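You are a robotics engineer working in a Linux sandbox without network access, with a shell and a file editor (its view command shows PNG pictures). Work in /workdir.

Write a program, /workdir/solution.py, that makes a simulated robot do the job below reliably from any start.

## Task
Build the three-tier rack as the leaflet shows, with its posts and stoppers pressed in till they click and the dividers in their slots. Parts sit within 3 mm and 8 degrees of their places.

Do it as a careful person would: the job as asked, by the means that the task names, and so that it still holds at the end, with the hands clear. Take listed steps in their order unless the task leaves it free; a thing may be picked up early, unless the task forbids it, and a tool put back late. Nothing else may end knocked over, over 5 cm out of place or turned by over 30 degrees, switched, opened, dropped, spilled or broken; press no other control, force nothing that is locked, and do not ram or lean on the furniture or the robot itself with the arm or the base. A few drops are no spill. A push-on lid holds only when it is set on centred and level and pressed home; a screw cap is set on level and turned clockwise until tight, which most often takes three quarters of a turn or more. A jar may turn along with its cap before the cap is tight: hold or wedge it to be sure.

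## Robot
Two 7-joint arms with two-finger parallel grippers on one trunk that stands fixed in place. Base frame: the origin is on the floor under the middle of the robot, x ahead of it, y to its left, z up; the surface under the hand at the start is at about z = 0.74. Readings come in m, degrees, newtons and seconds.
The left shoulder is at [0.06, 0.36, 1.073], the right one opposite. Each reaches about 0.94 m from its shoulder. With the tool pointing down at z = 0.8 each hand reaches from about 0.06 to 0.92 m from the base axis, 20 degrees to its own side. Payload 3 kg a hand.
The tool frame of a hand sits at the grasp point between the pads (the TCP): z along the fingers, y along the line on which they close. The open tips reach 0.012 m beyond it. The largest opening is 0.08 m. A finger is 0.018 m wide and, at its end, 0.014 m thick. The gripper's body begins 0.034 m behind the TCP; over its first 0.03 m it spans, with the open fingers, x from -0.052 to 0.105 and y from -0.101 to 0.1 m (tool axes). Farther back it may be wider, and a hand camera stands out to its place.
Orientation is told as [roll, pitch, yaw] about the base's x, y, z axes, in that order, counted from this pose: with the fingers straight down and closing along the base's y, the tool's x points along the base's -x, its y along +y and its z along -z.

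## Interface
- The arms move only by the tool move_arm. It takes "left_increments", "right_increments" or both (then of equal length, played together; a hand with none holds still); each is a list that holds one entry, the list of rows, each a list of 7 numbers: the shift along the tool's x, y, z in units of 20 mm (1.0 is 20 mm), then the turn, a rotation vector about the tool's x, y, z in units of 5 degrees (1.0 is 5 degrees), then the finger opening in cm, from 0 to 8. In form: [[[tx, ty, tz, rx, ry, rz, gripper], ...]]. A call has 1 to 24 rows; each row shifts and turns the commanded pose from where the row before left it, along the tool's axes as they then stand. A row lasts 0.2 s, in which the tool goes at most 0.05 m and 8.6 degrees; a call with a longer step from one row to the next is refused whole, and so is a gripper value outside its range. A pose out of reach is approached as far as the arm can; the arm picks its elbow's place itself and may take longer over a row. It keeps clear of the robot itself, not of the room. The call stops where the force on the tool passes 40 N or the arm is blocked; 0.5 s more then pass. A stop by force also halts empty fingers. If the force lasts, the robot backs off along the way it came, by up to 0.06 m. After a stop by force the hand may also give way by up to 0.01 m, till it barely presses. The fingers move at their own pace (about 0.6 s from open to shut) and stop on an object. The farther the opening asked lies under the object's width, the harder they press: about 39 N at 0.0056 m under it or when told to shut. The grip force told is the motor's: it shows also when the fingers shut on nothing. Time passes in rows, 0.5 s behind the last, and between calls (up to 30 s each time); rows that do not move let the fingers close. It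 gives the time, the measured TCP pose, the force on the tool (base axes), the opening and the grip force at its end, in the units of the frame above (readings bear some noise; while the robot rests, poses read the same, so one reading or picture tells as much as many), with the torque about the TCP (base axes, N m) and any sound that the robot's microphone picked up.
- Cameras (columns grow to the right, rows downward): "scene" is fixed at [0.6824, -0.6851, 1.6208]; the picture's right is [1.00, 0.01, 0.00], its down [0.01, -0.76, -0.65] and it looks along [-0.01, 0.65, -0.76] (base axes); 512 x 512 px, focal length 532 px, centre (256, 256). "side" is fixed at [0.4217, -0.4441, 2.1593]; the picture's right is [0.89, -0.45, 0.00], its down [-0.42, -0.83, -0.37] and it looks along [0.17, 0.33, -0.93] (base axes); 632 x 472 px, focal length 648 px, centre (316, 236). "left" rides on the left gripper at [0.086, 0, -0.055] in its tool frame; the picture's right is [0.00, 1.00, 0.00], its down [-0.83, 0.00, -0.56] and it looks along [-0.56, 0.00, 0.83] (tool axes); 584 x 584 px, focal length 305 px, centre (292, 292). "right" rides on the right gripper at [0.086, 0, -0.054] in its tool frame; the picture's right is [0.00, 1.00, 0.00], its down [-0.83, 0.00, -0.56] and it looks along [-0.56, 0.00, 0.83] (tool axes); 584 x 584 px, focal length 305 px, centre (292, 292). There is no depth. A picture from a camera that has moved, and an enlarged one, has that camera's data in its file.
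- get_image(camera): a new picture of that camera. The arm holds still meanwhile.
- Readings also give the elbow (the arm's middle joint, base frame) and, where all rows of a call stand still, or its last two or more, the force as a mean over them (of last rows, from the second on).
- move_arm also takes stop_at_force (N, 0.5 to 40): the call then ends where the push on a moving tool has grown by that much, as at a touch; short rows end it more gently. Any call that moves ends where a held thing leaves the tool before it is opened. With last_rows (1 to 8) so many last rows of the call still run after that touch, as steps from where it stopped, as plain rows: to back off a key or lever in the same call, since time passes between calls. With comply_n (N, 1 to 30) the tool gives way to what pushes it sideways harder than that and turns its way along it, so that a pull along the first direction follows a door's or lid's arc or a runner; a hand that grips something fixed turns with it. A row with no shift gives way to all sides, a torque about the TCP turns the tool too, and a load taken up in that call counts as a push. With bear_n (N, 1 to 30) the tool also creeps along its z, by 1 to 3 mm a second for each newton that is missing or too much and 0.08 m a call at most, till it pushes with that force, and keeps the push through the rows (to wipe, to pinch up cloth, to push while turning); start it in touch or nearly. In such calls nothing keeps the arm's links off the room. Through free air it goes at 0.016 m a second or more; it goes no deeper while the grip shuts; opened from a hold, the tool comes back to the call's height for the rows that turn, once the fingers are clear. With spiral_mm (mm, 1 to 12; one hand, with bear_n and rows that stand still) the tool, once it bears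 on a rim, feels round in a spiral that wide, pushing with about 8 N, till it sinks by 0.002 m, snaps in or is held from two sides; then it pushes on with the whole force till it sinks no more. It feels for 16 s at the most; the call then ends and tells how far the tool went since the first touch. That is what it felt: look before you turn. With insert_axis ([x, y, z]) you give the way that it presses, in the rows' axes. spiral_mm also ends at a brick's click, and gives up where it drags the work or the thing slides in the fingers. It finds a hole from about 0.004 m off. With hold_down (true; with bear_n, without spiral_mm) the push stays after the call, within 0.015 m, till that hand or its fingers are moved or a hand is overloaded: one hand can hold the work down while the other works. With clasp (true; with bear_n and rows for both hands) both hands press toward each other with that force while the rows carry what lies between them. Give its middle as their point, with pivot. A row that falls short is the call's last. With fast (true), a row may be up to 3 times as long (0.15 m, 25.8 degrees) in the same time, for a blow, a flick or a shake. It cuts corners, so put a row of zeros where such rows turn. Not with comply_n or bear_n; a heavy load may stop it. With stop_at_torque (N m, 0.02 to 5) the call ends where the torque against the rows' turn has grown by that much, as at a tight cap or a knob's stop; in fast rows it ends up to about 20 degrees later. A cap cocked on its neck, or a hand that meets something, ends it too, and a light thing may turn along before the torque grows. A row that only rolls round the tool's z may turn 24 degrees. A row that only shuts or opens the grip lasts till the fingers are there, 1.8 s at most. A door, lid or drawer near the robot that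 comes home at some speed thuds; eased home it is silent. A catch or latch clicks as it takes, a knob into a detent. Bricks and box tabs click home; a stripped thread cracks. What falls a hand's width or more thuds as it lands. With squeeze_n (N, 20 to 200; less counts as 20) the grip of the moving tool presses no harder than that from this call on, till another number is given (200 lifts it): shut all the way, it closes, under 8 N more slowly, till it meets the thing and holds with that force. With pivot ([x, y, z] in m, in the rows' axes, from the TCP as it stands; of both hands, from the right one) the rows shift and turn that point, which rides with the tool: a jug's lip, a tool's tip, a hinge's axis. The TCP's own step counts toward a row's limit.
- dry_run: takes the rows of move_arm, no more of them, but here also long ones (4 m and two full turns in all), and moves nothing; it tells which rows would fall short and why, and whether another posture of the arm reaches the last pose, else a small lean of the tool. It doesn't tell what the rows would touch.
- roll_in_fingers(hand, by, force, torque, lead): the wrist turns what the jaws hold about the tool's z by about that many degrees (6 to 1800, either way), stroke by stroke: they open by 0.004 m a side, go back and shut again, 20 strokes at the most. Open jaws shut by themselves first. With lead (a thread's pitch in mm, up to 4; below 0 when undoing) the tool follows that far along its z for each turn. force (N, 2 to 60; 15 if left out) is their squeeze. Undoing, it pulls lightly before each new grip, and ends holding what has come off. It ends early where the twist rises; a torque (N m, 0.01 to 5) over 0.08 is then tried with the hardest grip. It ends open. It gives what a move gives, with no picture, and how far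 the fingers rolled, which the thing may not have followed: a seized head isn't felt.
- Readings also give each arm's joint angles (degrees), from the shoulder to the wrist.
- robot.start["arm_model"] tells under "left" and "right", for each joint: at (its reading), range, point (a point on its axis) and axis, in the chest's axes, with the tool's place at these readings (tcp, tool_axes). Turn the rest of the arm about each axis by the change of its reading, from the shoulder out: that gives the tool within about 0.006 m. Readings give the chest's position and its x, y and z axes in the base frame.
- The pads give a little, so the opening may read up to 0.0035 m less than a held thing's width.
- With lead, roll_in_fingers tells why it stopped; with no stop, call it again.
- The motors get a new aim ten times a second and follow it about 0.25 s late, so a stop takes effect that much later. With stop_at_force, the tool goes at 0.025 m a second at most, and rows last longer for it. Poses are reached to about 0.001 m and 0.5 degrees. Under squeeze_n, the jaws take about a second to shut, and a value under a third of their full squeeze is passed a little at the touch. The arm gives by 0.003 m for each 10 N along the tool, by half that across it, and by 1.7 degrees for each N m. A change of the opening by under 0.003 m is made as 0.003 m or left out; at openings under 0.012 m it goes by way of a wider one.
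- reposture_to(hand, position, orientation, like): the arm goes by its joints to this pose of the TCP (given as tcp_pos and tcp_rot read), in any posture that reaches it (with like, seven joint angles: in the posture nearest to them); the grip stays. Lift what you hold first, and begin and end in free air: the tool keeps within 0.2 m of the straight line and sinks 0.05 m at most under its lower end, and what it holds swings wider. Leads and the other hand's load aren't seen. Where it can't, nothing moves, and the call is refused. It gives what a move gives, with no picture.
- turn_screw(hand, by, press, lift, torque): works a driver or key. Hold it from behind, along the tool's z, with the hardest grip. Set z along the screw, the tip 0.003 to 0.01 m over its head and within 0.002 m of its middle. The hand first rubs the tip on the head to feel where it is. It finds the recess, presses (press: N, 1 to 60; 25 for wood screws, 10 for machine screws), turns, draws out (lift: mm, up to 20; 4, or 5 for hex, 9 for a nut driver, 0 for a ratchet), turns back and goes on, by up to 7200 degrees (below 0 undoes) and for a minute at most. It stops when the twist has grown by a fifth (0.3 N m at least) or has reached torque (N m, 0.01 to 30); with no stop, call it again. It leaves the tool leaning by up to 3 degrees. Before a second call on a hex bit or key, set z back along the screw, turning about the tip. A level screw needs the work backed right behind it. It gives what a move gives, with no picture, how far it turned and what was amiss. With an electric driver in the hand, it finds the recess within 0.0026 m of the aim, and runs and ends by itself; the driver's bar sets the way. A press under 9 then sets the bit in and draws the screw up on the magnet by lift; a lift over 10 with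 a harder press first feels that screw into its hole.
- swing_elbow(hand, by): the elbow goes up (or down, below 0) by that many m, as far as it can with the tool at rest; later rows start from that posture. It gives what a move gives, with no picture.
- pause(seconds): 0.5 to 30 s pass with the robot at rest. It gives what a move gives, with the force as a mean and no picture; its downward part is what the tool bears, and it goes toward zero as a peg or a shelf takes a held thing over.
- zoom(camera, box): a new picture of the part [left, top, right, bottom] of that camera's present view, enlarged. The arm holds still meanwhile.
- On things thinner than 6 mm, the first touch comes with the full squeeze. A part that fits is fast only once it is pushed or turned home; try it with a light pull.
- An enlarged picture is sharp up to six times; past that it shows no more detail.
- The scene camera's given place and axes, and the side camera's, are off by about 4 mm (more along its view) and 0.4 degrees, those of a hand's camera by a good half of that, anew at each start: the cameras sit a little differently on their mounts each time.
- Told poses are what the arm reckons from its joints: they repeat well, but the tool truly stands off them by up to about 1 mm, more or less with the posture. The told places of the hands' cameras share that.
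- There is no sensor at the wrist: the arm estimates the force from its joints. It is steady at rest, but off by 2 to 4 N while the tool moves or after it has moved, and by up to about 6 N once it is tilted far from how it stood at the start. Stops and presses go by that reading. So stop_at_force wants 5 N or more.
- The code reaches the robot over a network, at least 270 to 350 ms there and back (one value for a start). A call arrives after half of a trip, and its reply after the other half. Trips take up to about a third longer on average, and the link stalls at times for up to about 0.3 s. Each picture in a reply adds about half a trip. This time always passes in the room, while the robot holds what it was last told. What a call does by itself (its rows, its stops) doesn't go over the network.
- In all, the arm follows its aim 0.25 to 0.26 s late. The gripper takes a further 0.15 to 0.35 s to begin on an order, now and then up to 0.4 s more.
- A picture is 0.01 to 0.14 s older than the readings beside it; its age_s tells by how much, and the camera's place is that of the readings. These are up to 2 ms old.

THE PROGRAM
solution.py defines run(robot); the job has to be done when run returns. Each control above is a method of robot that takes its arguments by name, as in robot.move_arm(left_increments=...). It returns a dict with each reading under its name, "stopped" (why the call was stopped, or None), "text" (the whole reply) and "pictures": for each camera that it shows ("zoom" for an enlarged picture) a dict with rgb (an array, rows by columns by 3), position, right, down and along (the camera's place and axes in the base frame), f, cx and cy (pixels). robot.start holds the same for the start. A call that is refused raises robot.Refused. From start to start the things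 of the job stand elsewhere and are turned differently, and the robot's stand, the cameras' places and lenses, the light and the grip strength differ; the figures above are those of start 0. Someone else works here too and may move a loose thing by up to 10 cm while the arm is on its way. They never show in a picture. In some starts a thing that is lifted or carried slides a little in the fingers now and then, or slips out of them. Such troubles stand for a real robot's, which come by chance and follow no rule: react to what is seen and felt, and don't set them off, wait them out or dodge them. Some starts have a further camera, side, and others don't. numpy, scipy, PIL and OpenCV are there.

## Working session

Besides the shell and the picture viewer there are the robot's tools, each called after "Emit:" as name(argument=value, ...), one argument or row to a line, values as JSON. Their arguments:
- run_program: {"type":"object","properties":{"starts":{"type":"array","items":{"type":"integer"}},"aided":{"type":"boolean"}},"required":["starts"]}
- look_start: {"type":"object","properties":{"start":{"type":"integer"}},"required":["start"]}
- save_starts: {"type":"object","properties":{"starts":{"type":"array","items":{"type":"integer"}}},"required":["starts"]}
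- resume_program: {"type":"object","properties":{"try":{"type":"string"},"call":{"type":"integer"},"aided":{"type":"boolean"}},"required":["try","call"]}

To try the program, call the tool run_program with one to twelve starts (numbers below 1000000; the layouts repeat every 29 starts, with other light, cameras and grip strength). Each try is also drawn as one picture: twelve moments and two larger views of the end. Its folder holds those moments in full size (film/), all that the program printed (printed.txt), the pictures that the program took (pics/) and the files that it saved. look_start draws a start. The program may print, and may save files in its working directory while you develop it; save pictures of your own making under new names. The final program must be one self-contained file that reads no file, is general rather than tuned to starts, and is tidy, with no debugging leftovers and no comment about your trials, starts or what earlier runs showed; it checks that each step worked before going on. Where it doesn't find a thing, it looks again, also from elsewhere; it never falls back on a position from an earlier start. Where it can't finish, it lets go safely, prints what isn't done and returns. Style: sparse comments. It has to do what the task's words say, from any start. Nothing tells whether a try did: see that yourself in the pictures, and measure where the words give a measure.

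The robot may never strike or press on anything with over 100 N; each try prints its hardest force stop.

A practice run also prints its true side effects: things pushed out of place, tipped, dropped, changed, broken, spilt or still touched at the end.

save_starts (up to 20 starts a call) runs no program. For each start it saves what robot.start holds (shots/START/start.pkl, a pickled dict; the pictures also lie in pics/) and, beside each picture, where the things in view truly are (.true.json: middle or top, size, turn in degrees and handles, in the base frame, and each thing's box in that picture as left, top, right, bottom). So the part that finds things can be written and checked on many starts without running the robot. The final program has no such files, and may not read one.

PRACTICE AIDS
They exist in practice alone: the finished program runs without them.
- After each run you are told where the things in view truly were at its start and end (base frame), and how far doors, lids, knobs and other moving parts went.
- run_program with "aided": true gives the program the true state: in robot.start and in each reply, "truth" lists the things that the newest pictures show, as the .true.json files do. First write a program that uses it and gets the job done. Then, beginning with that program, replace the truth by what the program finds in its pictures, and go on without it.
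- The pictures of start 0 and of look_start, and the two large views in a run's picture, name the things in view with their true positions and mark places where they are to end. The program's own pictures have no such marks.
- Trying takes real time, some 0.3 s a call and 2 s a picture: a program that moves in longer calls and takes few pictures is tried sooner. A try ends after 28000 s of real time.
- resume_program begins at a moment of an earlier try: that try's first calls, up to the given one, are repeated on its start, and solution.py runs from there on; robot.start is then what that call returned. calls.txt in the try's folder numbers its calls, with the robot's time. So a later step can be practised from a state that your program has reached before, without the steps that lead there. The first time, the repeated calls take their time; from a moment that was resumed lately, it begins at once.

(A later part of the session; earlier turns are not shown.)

```bash
cd /workdir; cat src/40_arm.py
```

```text
BALLS = MM * np.array([(0, -35, -5, 32), (0, 35, -5, 32), (0, -70, -70, 48), (0, 0, -70, 55), (0, 70, -70, 48),
                       (85, 0, -72, 38), (0, 0, -140, 80), (0, 0, -210, 70)])
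FOREARM = np.array([(along / 5, 0) for along in range(6)] + [(0, 0.08), (0.25, 0.065)])
Posture = namedtuple('Posture', 'stretch roll bend twist wrist hinge elbow')


class Trouble(Exception):
    """A step went wrong and may be tried again."""


def frames(stances):
    """A stance is x, y, z, yaw, roll and pitch, which tips the hand about its closing axis."""
    stances = np.atleast_2d(stances)
    (cy, cr, cp), (sy, sr, sp), zero = np.cos(stances[:, 3:].T * DEG), np.sin(stances[:, 3:].T * DEG), 0 * stances[:, 0]
    return np.array([[sy * sr * sp - cy * cp, -sy * cr, -cy * sp - sy * sr * cp, stances[:, 0]],
                     [-sy * cp - cy * sr * sp, cy * cr, cy * sr * cp - sy * sp, stances[:, 1]],
                     [cr * sp, sr, -cr * cp, stances[:, 2]], [zero, zero, zero, zero + 1]]).transpose(2, 0, 1)


def stance_of(tool, yaw):
    angles = Rotation.from_matrix(tool[..., :3, :3] @ DOWN).as_euler('ZXY', degrees=True)
    angles[..., 0] = yaw + wrap(angles[..., 0] - yaw)
    return np.concatenate([tool[..., :3, 3], angles], -1)


def raised(stance, height):
    return stance + np.array([0, 0, height, 0, 0, 0])


def paced(path, step, turn=7.5):
    """Even steps along a path of stances."""
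    path = np.asarray(path)
    moves = np.diff(path, axis=0)
    spans = np.maximum(np.linalg.norm(moves[:, :3], axis=1) / step, np.abs(moves[:, 3:]).sum(1) / turn)
    clock = np.concatenate([[0], np.cumsum(spans + 1e-9)])
    ticks = np.linspace(0, clock[-1], int(np.ceil(clock[-1])) + 1)
    return np.column_stack([np.interp(ticks, clock, values) for values in path.T])


def rows_along(path, opening):
    tools = frames(path)
    steps = np.linalg.inv(tools[:-1]) @ tools[1:]
    turns = Rotation.from_matrix(steps[:, :3, :3]).as_rotvec(degrees=True)
    return np.column_stack([steps[:, :3, 3] / 0.02, turns / 5, np.full(len(steps), opening * 100)]).tolist()


class Arm:
    def __init__(self, robot, side):
        start = robot.start
        self.robot, self.side, self.sign = robot, side, 1 if side == 'left' else -1
        self.chest = pose(start['chest position'], np.transpose(start['chest axes']))
        self.model = {key: np.array(value) for key, value in start['arm_model'][side].items()}
        self.shoulder = apply(self.chest, self.model['point'][0])
        self.other = self.held = self.hold = self.origin = self.dropped = None
        self.read(start)
        self.stance = stance_of(self.tool, self.sign * self.joints[6] + heading(self.tool[:3, 3] - self.shoulder))
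        self.opening, self.clearance = 0.08, 0.02
        self.parked = np.array([0.6, 0.57 * self.sign, 1.11, 0, 0, 0])
        self.clicked = False
        self.eye = Eye()
        self.lens = start['pictures'][side]
        self.mount = inverse(self.tool) @ camera_pose(self.lens)

    def read(self, reply):
        turn = Rotation.from_euler('xyz', reply[f'{self.side}_tcp_rot'], degrees=True).as_matrix() @ DOWN
        self.tool = pose(reply[f'{self.side}_tcp_pos'], turn)
        self.joints = np.array(reply[f'{self.side}_joint angles'])
        self.force = np.array(reply[f'{self.side}_force'])
        self.width = reply[f'{self.side}_grip_width']
        self.time = reply['t']  #D
        if self.held:
            self.held.pose = self.tool @ self.hold

    def follow(self, path, **options):
        """Plays a path that begins at the present stance. Gives the reason if it was stopped."""
        rows = rows_along(path, self.opening)
        spoil(self, rows, options); path = np.vstack([path] + [path[-1:]] * 9)  #D
        for first in range(0, len(rows), 24):
            try:
                reply = self.robot.move_arm(**{f'{self.side}_increments': [rows[first:first + 24]]}, **options)
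            except self.robot.Refused as refusal:
                raise Trouble(f'a move was refused: {refusal}') from None
            self.read(reply)
            self.other.read(reply)
            self.clicked |= any(word in reply['text'] for word in ('snap', 'click'))
            aim = path[min(first + 24, len(rows))]
            # The joints move in small steps, so only a part of a small error is taken up.
            share = 1 if reply['stopped'] or self.miss(aim) > 2.5 * MM else 0.35
            self.stance = aim + share * (stance_of(self.tool, aim[3]) - aim)
            note_reply(self, reply, aim, options)  #D
            self.check_grip('left the tool' in (reply['stopped'] or ''))
            self.other.check_grip()
            if reply['stopped']:
                return reply['stopped']
        return None

    def check_grip(self, gone=False):
        if self.held and not self.clicked and (gone or self.width < 1.2 * MM):
            self.dropped, self.held = self.held, None
            raise Trouble(f'the {self.dropped} slipped out')

    def line(self, goal, step=0.02, **options):
        return self.follow(paced([self.stance, goal], step), **options)

    def go(self, path):
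        stopped = self.follow(path)
        if stopped:
            raise Trouble(f'the {self.side} arm was stopped: {stopped}')

    def miss(self, goal):
        error = stance_of(self.tool, goal[3]) - goal
        return np.linalg.norm(error[:3]) + 0.06 * DEG * np.linalg.norm(error[3:])

    def settle(self, goal):
        for _ in range(3):
            self.go(paced([self.stance, goal], 0.012))
            if self.miss(goal) < 1.7 * MM:
                return
        if self.miss(goal) > 4 * MM:
            raise Trouble(f'the {self.side} arm falls short')

    def lower(self, depth, force, step):
        return self.line(raised(self.stance, -depth), step, stop_at_force=force)

    def ease(self):
        """Takes the push off what the hand has set down."""
        for _ in range(3):
            if self.force[2] > 6:
                self.line(raised(self.stance, (self.force[2] - 3) * 0.35 * MM))

    def grip(self, opening):
        self.opening = opening
        self.follow(np.array([self.stance, self.stance]))

    def take(self, thing, clearance):
        """Notes how a thing is held, and the opening that lets it go."""
        self.held, self.hold, self.clearance, self.clicked = thing, inverse(self.tool) @ thing.pose, clearance, False

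    def release(self, opening):
        self.held = None
        self.grip(opening)

    def linkage(self, joints):
        """The tool's pose in the chest's axes at these joint angles, and how it moves with each of them."""
        frame, axes = np.eye(4), []
        for angle, point, axis in zip(joints - self.model['at'], self.model['point'], self.model['axis']):
            axes.append((apply(frame, point), frame[:3, :3] @ axis))
            turn = spin(unit(axis) * angle * DEG)
            frame = frame @ pose(point - turn @ point, turn)
        tool = frame @ pose(self.model['tcp'], self.model['tool_axes'].T)
        return tool, np.array([[*np.cross(axis, tool[:3, 3] - point), *(0.15 * axis)] for point, axis in axes]).T

    def offset(self, joints, goal):
        """How far a pose in the chest's axes is from the tool's at these joint angles, and the joints' effects."""
        tool, rates = self.linkage(joints)
        turn = Rotation.from_matrix(goal[:3, :3] @ tool[:3, :3].T).as_rotvec()
        return np.concatenate([goal[:3, 3] - tool[:3, 3], 0.15 * turn]), rates

    def solved(self, joints, goal, free=1):
        """The joint angles that reach a pose by the least motion, as the arm itself would."""
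        for _ in range(3):
            error, rates = self.offset(joints, goal)
            rates = rates * free
            step = np.linalg.solve(rates.T @ rates + 1e-5 * np.eye(7), rates.T @ error) / DEG
            joints = joints + np.clip(step, -10, 10)
        return joints

    def reposture(self, stance, like):
        orientation = Rotation.from_matrix(frames(stance)[0, :3, :3] @ DOWN).as_euler('xyz', degrees=True)
        try:
            reply = self.robot.reposture_to(hand=self.side, position=stance[:3].tolist(),
                                            orientation=orientation.tolist(), like=list(map(float, like)))
        except self.robot.Refused:
            note('      refused', st(stance), np.rint(like))  #D
            return False
        self.read(reply)
        self.stance = stance if self.miss(stance) < 5 * MM else self.unwound(stance_of(self.tool, 0.0))
        note_reply(self, reply, stance, 'elbow')  #D
        self.check_grip()
        return True

    def raise_elbow(self, slack):
        """Brings the elbow back on top, where the plans expect it. The tool may stray by the slack meanwhile."""
        if abs(self.joints[2]) < 14:
            return
        kept, joints, postures = self.linkage(self.joints)[0], self.joints, []
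        free, (low, high) = np.arange(7) != 2, self.model['range'].T

        def stray(angles):
            return np.linalg.norm(self.offset(angles, kept)[0])

        for twist in np.linspace(joints[2], 0, int(abs(joints[2]) / 3) + 1)[1:]:
            joints = self.solved(np.where(free, joints, twist), kept, free)
            if stray(joints) < 2 * MM and (joints > low + 6).all() and (joints < high - 6).all():
                postures.append(joints)
        while postures and abs(self.joints[2] - postures[-1][2]) > 8:
            near = [k for k, like in enumerate(postures) if stray((self.joints + like) / 2) < slack]
            if not near or not self.reposture(self.stance, postures[near[-1]]):
                return
            postures = postures[near[-1] + 1:]

    def glide(self, path):
        """Follows a path through free air, with a halt wherever the elbow would drift too far."""
        first, joints = 0, self.joints
        for k, tool in enumerate(inverse(self.chest) @ frames(path)):
            joints = self.solved(joints, tool)
            if abs(joints[2]) > 45 and first + 2 < k < len(path) - 2:
                self.go(np.vstack([self.stance, path[first + 1:k + 1]]))
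                self.raise_elbow(0.012)
                first, joints = k, self.joints
        self.go(np.vstack([self.stance, path[first + 1:]]))

    def untangle(self):
        """Goes by the joints to the parking place if the arm has wound itself into another posture."""
        if abs(self.joints[2]) > 70 or abs(self.joints[4]) > 130 or self.joints[5] < -10:
            note('   UNTANGLE', self.joints)  #D
            self.follow(paced([self.stance, raised(self.stance, max(1.2 - self.stance[2], 0.01))], 0.02))
            for height in (0.1, 0.2, 0.3):
                if self.reposture(raised(self.parked, height), (-20, 5, 0, 100, 0, 75, -20)):
                    return

    def shot(self, about=None, size=None):
        """A picture from the hand camera, enlarged to show this size about a point if one is given."""
        if about is None:
            picture = self.robot.get_image(camera=self.side)['pictures'][self.side]
        else:
            x, y, depth = apply(inverse(self.tool @ self.mount), about)
            f, centre = self.lens['f'], np.array([self.lens['cx'], self.lens['cy']])
            half = int(np.clip(size / 2 * f / max(depth, 0.05), 50, centre.min() - 1))
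            middle = np.clip(centre + f * np.array([x, y]) / max(depth, 0.05), half, 2 * centre - half).astype(int)
            box = [*(middle - half).tolist(), *(middle + half).tolist()]
            picture = self.robot.zoom(camera=self.side, box=box)['pictures']['zoom']
        return Shot(picture, self.eye, [(self.tool, fingers(self.width) + PALM),
                                        (self.other.tool, fingers(self.other.width) + PALM + WRIST)])

    def posture(self, stances):
        """The arm's postures with the elbow on top."""
        stances = np.atleast_2d(stances)
        tools = frames(stances)
        pointing = tools[:, :3, 2]
        flange = tools[:, :3, 3] - 0.207 * pointing
        offset = square(flange - self.shoulder, pointing)
        stretch = np.linalg.norm(flange - 0.088 * offset - self.shoulder, axis=1)
        roll, bend = 0, 180
        for _ in range(5):
            wrist = flange - 0.088 * offset
            span = np.linalg.norm(wrist - self.shoulder, axis=1, keepdims=True)
            line = (wrist - self.shoulder) / span
            up = square(UP, line)
            along = np.minimum((span ** 2 + 0.3266 ** 2 - 0.3928 ** 2) / (2 * span), 0.3266)
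            elbow = self.shoulder + along * line + np.sqrt(np.maximum(0.3266 ** 2 - along ** 2, 0)) * up
            forearm = unit(wrist - elbow)
            forearm = 0.978 * forearm - 0.21 * square(up, forearm)
            offset = square(forearm, pointing)
            hinge = np.cross(offset, pointing)
            roll = np.maximum(roll, between(hinge, np.cross(up, line)))
            bend = np.minimum(bend, between(forearm, pointing))
        twist = np.arctan2(-(offset * tools[:, :3, 1]).sum(1), -(offset * tools[:, :3, 0]).sum(1)) / DEG
        wound = stances[:, 3] - heading(stances[:, :3] - self.shoulder)
        return Posture(stretch, roll, bend, self.sign * (wound + wrap(twist - wound)), wrist, hinge, elbow)

    def unwound(self, stances):
        """The same poses with the yaw counted within the wrist's range."""
        middle = heading(stances[..., :3] - self.shoulder) - 45 * self.sign
        return np.concatenate([stances[..., :3], (middle + wrap(stances[..., 3] - middle))[..., None],
                               stances[..., 4:]], -1)

    def strain(self, stances, rise=0.0):
        """How awkward each stance is, infinite where it is out of reach."""
        stances = np.atleast_2d(stances)
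        stretch, roll, bend, twist, *_ = self.posture(stances)
        cramp = np.maximum(0.44 - stretch, 0) / 0.05
        stretch = np.maximum(stretch, self.posture(raised(stances, rise)).stretch - 0.004)
        cost = ((np.maximum(stretch - 0.64, 0) / 0.06) ** 2 + 2 * ramp(stretch, 0.7, 0.717) + cramp ** 2
                + 1.5 * (np.maximum(25 - bend, 0) / 18) ** 2 + (np.maximum(roll - 75, 0) / 40) ** 2
                + 0.5 * (stances[:, 5] / 45) ** 2 + 0.5 * ((twist + 30) / 160) ** 2)
        possible = (stretch < 0.717) & (bend > 11) & (roll < 115) & (np.abs(twist + 45) < 155)
        return np.where(possible & (np.abs(stances[:, 5]) < 100), cost, np.inf)

    def aimed(self, point, yaw, pitch, distance, gaze=34):
        """The stance that shows a point at this angle from the fingers' direction."""
        stance = np.array([0, 0, 0, yaw, 0, pitch], float)
        stance[:3] = point - apply(frames(stance)[0], self.mount[:3, 3] + distance * spin([0, -gaze * DEG, 0]) @ UP)
        return stance

    def bulk(self, stances):
        """Balls that cover the arm and what it holds."""
        balls = BALLS
        if self.held:
            cloud = apply(self.hold, CLOUDS[self.held.kind])
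            balls = np.vstack([balls, np.pad(cloud[::len(cloud) // 30], ((0, 0), (0, 1)), constant_values=0.02)])
        hand = np.vstack([apply(tool, balls[:, :3]) for tool in frames(stances)])
        forearm = self.forearm(stances).reshape(-1, 3)
        radii = np.tile(balls[:, 3], len(hand) // len(balls))
        return np.vstack([hand, forearm]), np.concatenate([radii, np.full(len(forearm), 0.075)])

    def gap(self, stances):
        """How far these stances keep from the other arm."""
        (mine, my_radii), (its, its_radii) = self.bulk(stances), self.other.bulk(self.other.stance)
        return (np.linalg.norm(mine[:, None] - its, axis=2) - my_radii[:, None] - its_radii).min()

    def hides(self, points, cameras):
        """Which of these cameras the hand's body keeps from seeing all of the points."""
        back, hidden = inverse(self.tool), np.zeros(len(cameras), bool)
        for point, solid in itertools.product(apply(back, points), PALM + WRIST):
            hidden |= np.isfinite(solid.entry(point, unit(apply(back, cameras) - point)))
        return hidden

    def forearm(self, stances):
        """Points along the forearm and on the plate at its inner side."""
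        wrist, hinge, elbow = (value[:, None] for value in self.posture(stances)[4:])
        return wrist + FOREARM[:, :1] * (elbow - wrist) - self.sign * FOREARM[:, 1:] * hinge
```

```bash
cd /workdir; cat src/30_bench.py
```

```text
CELL = 0.002
CORNER = np.array([0.34, -0.76])
CELLS = (400, 740)
FLOOR = CORNER + CELL * np.moveaxis(np.indices(CELLS), 0, -1)
FIXTURES = [block((-34, 285), (-390, 390), (-9, 0)), block((-21, 21), (-105, 105), (0, 15.5)),
            block((-21, 76), (178, 375), (0, 15.5)), block((-32, 106), (-366, -170), (0, 15.5))]
POST_HOLES = [(x, y) for x in (0.0, 0.055) for y in (0.199, 0.251, 0.303, 0.355)]
DIVIDER_HOLES = [(0.037, y) for y in (-0.190, -0.242, -0.294, -0.346)]
STOPPER_HOLES = [(0.0, y) for y in (-0.084, -0.028, 0.028, 0.084)]
COUNTS = {'tray': 3, 'post': 8, 'divider': 4, 'stopper': 4}
RADIUS = {'post': 0.009, 'stopper': 0.011}
SKINS = {kind: np.vstack([solid.cloud(0.0013) for solid in solids]) for kind, solids in SHAPES.items()}
LEAFLET = Solid([(up * 0.5 + back, across, up * 0.866) for up in (0, 0.297) for across in (-0.21, 0.21)
                 for back in (0, 0.004)])


def cell_of(points):
    index = np.rint((points[..., :2] - CORNER) / CELL).astype(int)
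    return np.clip(index[..., 0], 0, CELLS[0] - 1), np.clip(index[..., 1], 0, CELLS[1] - 1)


def disc(radius):
    size = 2 * int(round(radius / CELL)) + 1
    return cv2.getStructuringElement(cv2.MORPH_ELLIPSE, (size, size))


def chart(shots, colour, heights, hidden=()):
    """A map from above of where the colour shows at all of these heights."""
    total, count = np.zeros(CELLS), np.full(CELLS, 1e-3)
    for shot in shots:
        blind = shot.cover(shot.hands + [(thing.pose, thing.solids) for thing in hidden], 3)
        value, weight = 1.0, 1.0
        for height in heights:
            pixels, depth = shot.project(np.dstack([FLOOR, np.full(CELLS, height)]))
            pixels = np.clip(pixels, -10, 3000)
            value = np.minimum(value, sample(shot.likeness(colour), pixels))
            weight = weight * (shot.within(pixels) & (depth > 0.04) & (sample(blind, pixels) == 0))
        above = max(shot.pose[2, 3] - heights[0], 0.01)
        weight = weight * above / (above ** 2 + ((FLOOR - shot.pose[:2, 3]) ** 2).sum(-1))
        total += weight * value
        count += weight
    return (total / count).astype(np.float32)


def peaks(image, length, width, margin, turns, count, least):
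    """The places (x, y, yaw) where a rectangle of this size stands out on a chart."""
    reach = int((np.hypot(length, width) / 2 + 2 * margin) / CELL) + 1
    x, y = (np.indices((2 * reach + 1,) * 2) - reach) * CELL
    best, angle, shapes = np.full(CELLS, -1.0), np.zeros(CELLS, int), []
    for k in range(turns):
        cos, sin = np.cos(np.pi * k / turns), np.sin(np.pi * k / turns)
        gap = np.maximum(np.abs(x * cos + y * sin) - length / 2, np.abs(y * cos - x * sin) - width / 2)
        inside, ring = gap <= 1e-6, (gap > 0.4 * margin) & (gap <= 1.4 * margin)
        score = cv2.filter2D(image, -1, (inside / inside.sum() - ring / ring.sum()).astype(np.float32))
        angle[score > best], best = k, np.maximum(best, score)
        shapes.append(gap <= min(width / 2 + 0.006, 0.012) + 0.004)
    best = np.pad(best, reach, constant_values=-1)
    found = []
    while len(found) < count and best.max() > least:
        i, j = np.array(np.unravel_index(best.argmax(), best.shape)) - reach
        found.append((*FLOOR[i, j], 180 * angle[i, j] / turns))
        best[i:i + 2 * reach + 1, j:j + 2 * reach + 1][shapes[angle[i, j]]] = -1
    return found


def level_trays(shots, colour, height):
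    image = cv2.morphologyEx(chart(shots, colour, (height + 0.005, height + 0.036)), cv2.MORPH_CLOSE, disc(0.006))
    return [Thing('tray', colour, flat(x, y, height, yaw)) for x, y, yaw in peaks(image, 0.186, 0.126, 0.012, 45, 1, 0.25)]


def centred(kind, colour, middle, turn):
    thing = Thing(kind, colour, pose(turn=turn))
    thing.pose[:3, 3] = middle - thing.middle
    return thing


def lying(kind, middle, bearing, tipped=90):
    """A post or stopper on its side, with its lower peg pointing to the bearing."""
    return centred(kind, 'white', middle, spin(UP * bearing * DEG) @ spin([0, -tipped * DEG, 0]))


def readings(kind, colour, clump):
    """The ways in which a part could lie to make up a clump of points."""
    middle = (clump.min(0) + clump.max(0) + 2 * clump.mean(0)) / 4
    long = np.linalg.svd(clump - middle, full_matrices=False)[2][0]
    if kind == 'stopper':
        return [lying(kind, middle, bearing) for bearing in range(0, 360, 45)] + [lying(kind, middle, 0, 0)]
    if kind == 'post':
        return [lying(kind, middle, heading(-axis), np.arccos(axis[2]) / DEG) for axis in (long, -long, UP)]
    upright = flat(0, 0, 0, heading(long))[:3, :3]
    return [centred(kind, colour, middle, upright @ spin([tipped * DEG, 0, 0]))
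            for tipped in ((0,) if kind == 'tray' else (0, 90))]


def shadowed(shots, scene, thing):
    """A tray or a divider, moved till its silhouettes cover the most of its colour and the least of any other."""
    half = np.array([0.098, 0.068, 0.02] if thing.kind == 'tray' else [0.06, 0.002, 0.02])
    corners = np.array(list(itertools.product((-1, 1), repeat=3))) * half
    first, second = np.array([(k, k | bit) for k in range(8) for bit in (1, 2, 4) if not k & bit]).T
    views = []
    for shot in shots:
        pixel, depth = shot.project(thing.middle)
        if shot.within(pixel) and 0.1 < depth < 0.5:
            blind = shot.cover(shot.hands + [(part.pose, part.solids) for part in scene if part.colour == thing.colour], 2)
            shown = cv2.morphologyEx(shot.likeness(thing.colour), cv2.MORPH_CLOSE, np.ones((7, 7), np.uint8))
            views.append((shot, np.cumsum(((2 * shown - 1) * (1 - blind))[::5], axis=1) * depth ** 2))
    random, mean, scatter = np.random.default_rng(0), np.zeros(6), np.diag(spread(15, 25) ** 2)
    for _ in range(25):
        twists = random.multivariate_normal(mean, scatter, 200)
        points = corners @ (spin(twists[:, 3:]) @ thing.pose[:3, :3]).transpose(0, 2, 1) + twists[:, None, :3]
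        score = np.zeros(len(twists))
        for shot, sums in views[-6:]:
            x, y = np.moveaxis(shot.project(points + thing.middle)[0][:, :, None], -1, 0)
            rows = np.arange(len(sums))
            part = (5 * rows + 0.5 - y[:, first]) / (y[:, second] - y[:, first] + 1e-9)
            cuts, inside = x[:, first] + part * (x[:, second] - x[:, first]), np.abs(part - 0.5) <= 0.5
            left, right = (np.clip(ends, 0, sums.shape[1] - 1).astype(int) for ends in (
                np.where(inside, cuts, np.inf).min(1), np.where(inside, cuts, -np.inf).max(1)))
            score += ((sums[rows, right] - sums[rows, left]) * inside.any(1)).sum(1)
        best = twists[np.argsort(-score)[:25]]
        mean, scatter = best.mean(0), 0.3 * scatter + 0.7 * (best - mean).T @ (best - mean) / len(best)
    turn = spin(mean[3:]) @ thing.pose[:3, :3]
    return centred(thing.kind, thing.colour, thing.middle + mean[:3], turn if turn[2, 2] > 0 else turn * (-1, 1, -1))


def levelled(divider, floor):
    """A fallen divider laid flat, if it is nearly so and the floor under it is even."""
    under = floor[cell_of(apply(divider.pose, divider.solids[0].cloud(0.006)))]
    if between(divider.pose[:3, 1] * np.sign(divider.pose[2, 1]), UP) > 10 or np.ptp(under) > MM:
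        return divider
    long = square(divider.pose[:3, 0], UP)
    middle = np.append(divider.middle[:2], under.max() + 1.9 * MM)
    return centred('divider', 'yellow', middle, np.column_stack([long, UP, np.cross(long, UP)]))


def resting(thing, shift=8.0, rise=0.3, tilt=0.05):
    """How a thing that stands or lies somewhere may differ from its supposed pose."""
    if thing.kind not in RADIUS:
        return Loose([thing], pose(thing.middle), spread((shift, shift, rise), (tilt, tilt, shift)))
    if thing.upright:
        return Loose([thing], pose(thing.pose[:3, 3]), spread((shift, shift, rise), (tilt, tilt, 0)))
    frame = flat(*thing.middle, heading(thing.pose[:3, 2]))
    return Loose([thing], frame, spread((shift, shift, rise), (0, 10 * tilt, 4 * shift)))


class Bench:
    """What is known of the things on the table."""

    def __init__(self):
        self.things = []
        self.kit = self.leaflet = None
        self.bare = np.zeros(CELLS, np.uint8)
        self.doubts = []

    @property
    def scene(self):
        return self.things + [thing for thing in (self.kit, self.leaflet) if thing]

    def loose(self, *kinds):
        return [thing for thing in self.things if thing.kind in kinds and thing.tray is None]

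    def tray(self, colour):
        return next((thing for thing in self.things if thing.kind == 'tray' and thing.colour == colour), None)

    def load(self, tray):
        return [thing for thing in self.things if thing.tray is tray]

    def from_rack(self, thing):
        x, y, _ = np.abs(apply(inverse(self.tray(TRAYS[0]).pose), thing.middle))
        return np.linalg.norm(np.maximum(np.subtract((x, y), SOCKETS[-1]), 0))

    def heights(self, things):
        top = np.full(CELLS, TABLE, np.float32)
        if self.leaflet:
            back, across = np.moveaxis((FLOOR - self.leaflet.pose[:2, 3]) @ self.leaflet.pose[:2, :2], -1, 0)
            top += np.clip(1.75 * back, 0, 0.265) * (np.abs(across) < 0.215)
        things, parts = things + [self.kit] * bool(self.kit), np.zeros_like(top)
        tilted = [thing for thing in things if thing.kind != 'stopper' and np.abs(thing.pose[2, :3]).max() < 0.995]
        for thing in tilted:
            skin = apply(thing.pose, SKINS[thing.kind])
            np.maximum.at(top, cell_of(skin), skin[:, 2])
        pieces = [apply(thing.pose, solid.points) for thing in things if thing not in tilted for solid in thing.solids]
        for corners in sorted(pieces, key=lambda corners: corners[:, 2].max()):
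            outline = cv2.convexHull(np.rint((corners[:, 1::-1] - CORNER[::-1]) / CELL * 8).astype(np.int32))
            cv2.fillConvexPoly(parts, outline, float(corners[:, 2].max()), shift=3)
        return np.maximum(top, parts)

    def ground(self, x, y):
        if self.kit is None:
            return BOARD
        local = apply(inverse(self.kit.pose), (x, y, BOARD))[:2]
        return max([TABLE] + [BOARD + solid.points[:, 2].max() for solid in FIXTURES
                              if (np.abs(local - solid.middle[:2]) < np.ptp(solid.points, axis=0)[:2] / 2).all()])

    def best_of(self, shots, guesses, instead=None, **freedom):
        """Fits each guess and gives the best with its score."""
        results, scene = [], [thing for thing in self.scene if thing is not instead]
        for thing in guesses:
            near = sorted((shot for shot in shots if len(shot.outline(thing, scene + [thing])[0]) > 8),
                          key=lambda shot: np.linalg.norm(shot.pose[:3, 3] - thing.middle))[:5]
            seen, share = fit(near, scene + [thing], [resting(thing, **freedom)], (9, 5, 3, 2))[thing]
            results.append((thing, share * seen / (seen + 8)))
        return max(results, key=lambda result: result[1])

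    def admit(self, shots, guesses, least, **freedom):
        thing, score = self.best_of(shots, guesses, **freedom)
        if score > least and not self.taken(*thing.middle[:2], thing.kind):
            self.things.append(thing)

    def confirm(self, shots, thing):
        """Corrects the pose of a loose thing. Tells whether it is still there, or too hidden to say otherwise."""
        guesses, freedom = [Thing(thing.kind, thing.colour, thing.pose)], {}
        if thing.kind in RADIUS and not thing.upright:
            bearings = heading(-thing.pose[:3, 2]) + np.arange(0, 360, 60 if thing.kind == 'stopper' else 180)
            guesses += [lying(thing.kind, thing.middle, bearing, tipped) for bearing in bearings
                        for tipped in ((90, 73) if thing.kind == 'stopper' else (90,))]
            freedom = dict(rise=1, tilt=0.2)
        found, score = self.best_of(shots, guesses, thing, **freedom)
        note(f'   confirm {thing} {score:.2f} moved', mm(found.middle - thing.middle), 'lean', round(lean(found.pose)), 'turn', round(wrap(heading(found.pose[:3, 1]) - heading(thing.pose[:3, 1])), 1))  #D
        if score > 0.45:
            self.move(thing, found.pose)
        return score > 0.45 or sum(len(shot.outline(thing, self.scene)[0]) for shot in shots) < 30

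    def stack(self, thing):
        """A thing with all that it carries."""
        return [thing] + [upper for part in self.load(thing) for upper in self.stack(part)]

    def move(self, thing, frame):
        motion = frame @ inverse(thing.pose)
        for part in self.stack(thing):
            moved = motion @ part.pose
            part.pose = pose(moved[:3, 3], Rotation.from_matrix(moved[:3, :3]).as_matrix())

    def missing(self, kind):
        return COUNTS[kind] - sum(thing.kind == kind for thing in self.things)

    def find_trays(self, shots, least=0.5):
        for colour in TRAYS:
            if self.tray(colour) is None:
                for guess in level_trays(shots, colour, BOARD):
                    self.admit(shots, [guess], least)

    def top_tier(self):
        return [part for part in self.stack(self.tray(TRAYS[0])) if part.kind == 'tray'][-1]

    def find_rack(self, shots):
        """Follows the rack, by its top tier, to where it stands now."""
        base, tier = self.tray(TRAYS[0]), self.top_tier()
        former = tier.pose
        for guess in level_trays(shots, tier.colour, former[2, 3]):
            yaw = heading(former[:3, 0])
            frame = flat(*guess.pose[:3, 3], yaw + wrap(heading(guess.pose[:3, 0]) - yaw, 180))
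            self.move(base, frame @ inverse(former) @ base.pose)
            group = Loose(self.stack(base), frame, spread((8, 8, 0), (0, 0, 8)))
            seen, share = fit(shots, self.scene, [group], (9, 5, 3, 2))[tier]
            if seen < 100 or share < 0.45:
                self.move(base, former @ inverse(tier.pose) @ base.pose)
        note('   rack moved', twist(inverse(former) @ tier.pose))  #D

    def free_holes(self, kind):
        """The poses in which a part of this kind could stand in its holder."""
        level = 0.0 if kind == 'divider' else HOLDER - PEG - BOARD
        holes = {'post': POST_HOLES, 'divider': DIVIDER_HOLES, 'stopper': STOPPER_HOLES}.get(kind, [])
        return [frame for frame in (self.kit.pose @ flat(x, y, level) for x, y in holes)
                if not self.taken(*frame[:2, 3], kind)]

    def find_standing(self, shots):
        if self.missing('divider'):
            image = chart(shots, 'yellow', (HOLDER + 0.005, BOARD + 0.037))
            for x, y, yaw in peaks(image, 0.115, 0.003, 0.008, 60, 6, 0.25):
                if self.missing('divider') and not self.taken(x, y, 'divider'):
                    self.admit(shots, [Thing('divider', 'yellow', flat(x, y, BOARD, yaw))], 0.4)
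        if self.missing('post'):
            image = chart(shots, 'white', (0.79, 0.805, 0.82, 0.835))
            for x, y, _ in peaks(image, 0.01, 0.01, 0.01, 1, 14, 0.25):
                if self.missing('post') and not self.taken(x, y, 'post'):
                    self.admit(shots, [Thing('post', 'white', flat(x, y, HOLDER - PEG))], 0.45)

    def taken(self, x, y, kind):
        return any(np.linalg.norm(thing.middle[:2] - (x, y)) < 0.014 for thing in self.loose(kind))

    def find_kit(self):
        """Places the board, the holders and the strip by the posts and dividers that stand in them."""
        seen = [np.array([thing.middle[:2] for thing in self.loose(kind)]) for kind in ('post', 'divider')]
        if not all(len(points) for points in seen):
            return
        holes, points = np.array(POST_HOLES + DIVIDER_HOLES), np.vstack(seen)
        best = None
        for a, b in itertools.product(POST_HOLES, DIVIDER_HOLES):
            yaw = heading(seen[0][0] - seen[1][0]) - heading(np.subtract(a, b))
            turn = spin(UP * yaw * DEG)[:2, :2]
            shift = seen[0][0] - turn @ a
            gaps = np.linalg.norm((holes @ turn.T + shift)[:, None] - points, axis=2).min(0)
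            misfit = np.minimum(gaps, 0.02).sum()
            if best is None or misfit < best[0]:
                best = misfit, flat(*shift, BOARD, yaw)
        self.kit = Thing('tray', 'wood', best[1])
        self.kit.solids = FIXTURES

    def find_leaflet(self, shots):
        image = cv2.morphologyEx(chart(shots, 'white', (TABLE,), self.things), cv2.MORPH_CLOSE, disc(0.03))
        image[np.abs(FLOOR[..., 1] - self.kit.pose[1, 3]) > 0.38] = 0
        image[FLOOR[..., 0] < self.kit.pose[0, 3] + 0.25] = 0
        for x, y, yaw in sorted(peaks(image, 0.42, 0.04, 0.015, 60, 3, 0.1)):
            leaflet = Thing('tray', 'white', flat(x, y, TABLE, wrap(yaw - 90, 180)) @ pose((-0.022, 0, 0)))
            leaflet.solids = [LEAFLET]
            if fit(shots, self.scene + [leaflet], [resting(leaflet, 10)], (25, 12, 6, 3))[leaflet][1] > 0.2:
                self.leaflet = leaflet
                return

    def find_table(self, shots):
        seen = (chart(shots, 'wood', (TABLE,), self.things) > 0.5) | (np.abs(self.heights([]) - BOARD) < MM)
        self.bare = cv2.morphologyEx(seen.astype(np.uint8), cv2.MORPH_CLOSE, disc(0.02))

    def find_stoppers(self, shots):
        if not self.missing('stopper'):
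            return
        hidden = [thing for thing in self.scene if thing is not self.kit]
        image = np.max([chart(shots, 'white', (z,), hidden) for z in (0.752, 0.761, 0.773)], axis=0)
        local = (FLOOR - self.kit.pose[:2, 3]) @ self.kit.pose[:2, :2]
        near = (np.abs(local[..., 0] - 0.16) < 0.27) & (np.abs(local[..., 1]) < 0.45)
        spots = [(x, y) for x, y, _ in peaks(image, 0.016, 0.016, 0.012, 1, 30, 0.2) if near[cell_of(np.array([x, y]))]]
        for x, y in spots[:self.missing('stopper') + 3] * 2:
            if self.missing('stopper') and not self.taken(x, y, 'stopper'):
                levels = {self.ground(x + a, y + b) for a, b in itertools.product((-0.008, 0.008), repeat=2)}
                guesses = [lying('stopper', (x, y, level + RADIUS['stopper']), bearing)
                           for level in levels for bearing in range(0, 360, 60)]
                guesses += [Thing('stopper', 'white', hole) for hole in self.free_holes('stopper')
                            if np.linalg.norm(hole[:2, 3] - (x, y)) < 0.02]
                self.admit(shots, guesses, 0.5, rise=3, tilt=1)
        self.doubts += [spot for spot in spots if not self.taken(*spot, 'stopper')][:3]

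    def clumps(self, shots, colour):
        """Clumps of points close above the known surfaces that show this colour from all sides, the largest first."""
        top, floor = self.heights(self.things), FLOOR[::2, ::2]
        ceiling = cv2.dilate(top, np.ones((81, 81), np.uint8))[::2, ::2, None] + 0.05
        levels = np.arange(TABLE + CELL, ceiling.max(), 2 * CELL)
        local = (floor - self.kit.pose[:2, 3]) @ self.kit.pose[:2, :2]
        near = (np.abs(local[..., 0] - 0.13) < 0.27) & (np.abs(local[..., 1]) < 0.62)
        grid = near[..., None] & (levels > top[::2, ::2, None]) & (levels < ceiling)
        cells = np.argwhere(grid)
        points = np.column_stack([floor[cells[:, 0], cells[:, 1]], levels[cells[:, 2]]])
        votes = np.zeros((len(points), 5))
        for shot in shots:
            pixels, depth = shot.project(points)
            seen = np.flatnonzero(shot.within(pixels) & (depth > 0.05))
            column, row = pixels[seen].astype(int).T
            sight = points[seen] - shot.pose[:3, 3]
            counts = np.linalg.norm(sight, axis=1) < shot.free_range(self.scene, colour)[row // 3, column // 3]
            alike = cv2.dilate(shot.likeness(colour), np.ones((3, 3), np.uint8))[row, column] > 0.4
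            votes[seen] += counts[:, None] * np.column_stack([~alike, alike, alike[:, None] * unit(sight)])
            keep = votes[:, 0] <= len(shots) / 4
            cells, points, votes = cells[keep], points[keep], votes[keep]
        keep = (votes[:, 1] > 3.5 * votes[:, 0]) & (np.linalg.norm(votes[:, 2:], axis=1) < 0.98 * votes[:, 1])
        grid[:] = False
        grid[tuple(cells[keep].T)] = True
        labels = ndimage.label(ndimage.binary_dilation(grid))[0][tuple(cells[keep].T)]
        sizes = np.bincount(labels, minlength=1)
        return [points[keep][labels == k] for k in np.argsort(-sizes) if sizes[k] > 12]

    def find_missing(self, shots, spot):
        """Takes in new pictures of a spot, round which other things may have been knocked about too."""
        for thing in self.loose(*COUNTS):
            if np.linalg.norm(thing.middle[:2] - spot) < 0.15:
                if self.load(thing):
                    self.find_rack(shots[-3:])
                elif not self.confirm(shots[-3:], thing) and thing.kind != 'tray':
                    self.things.remove(thing)
        self.doubts = []
        self.find_trays(shots)
        self.find_strays(shots)
        self.find_stoppers(shots)

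    def find_strays(self, shots):
        """Looks for the missing parts in any place and attitude."""
        wanted = [('tray', colour) for colour in TRAYS if self.tray(colour) is None]
        wanted += [(kind, colour) for kind, colour in (('divider', 'yellow'), ('post', 'white'), ('stopper', 'white'))
                   if self.missing(kind)]
        for kind, colour in wanted:
            results = []
            for clump in self.clumps(shots, colour)[:1 if kind == 'tray' else 5]:
                guesses = readings(kind, colour, clump)
                guesses += [shadowed(shots, self.scene, guess) for guess in guesses if kind not in RADIUS]
                thing, _ = self.best_of(shots, guesses, rise=6, tilt=5)
                results.append(self.best_of(shots, [thing], rise=6, tilt=5))
                note('   stray', kind, len(clump), clump.mean(0), mm(np.ptp(clump, axis=0)), f'{results[-1][1]:.2f}', thing.middle, 'lean', round(lean(thing.pose)))  #D
            floor = cv2.erode(self.heights(self.things), disc(0.004))
            for thing, score in sorted(results, key=lambda result: -result[1]):
                if thing.upright and any(part.tray and part.kind == kind
                                         and np.linalg.norm(part.middle - thing.middle) < 0.03 for part in self.things):
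                    continue
                if score < 0.5 or thing.middle[2] < floor[cell_of(thing.middle)] - 4 * MM:
                    self.doubts.append(thing.middle[:2])
                elif self.missing(kind) and not self.taken(*thing.middle[:2], kind):
                    self.things.append(levelled(thing, floor) if kind == 'divider' else thing)
```

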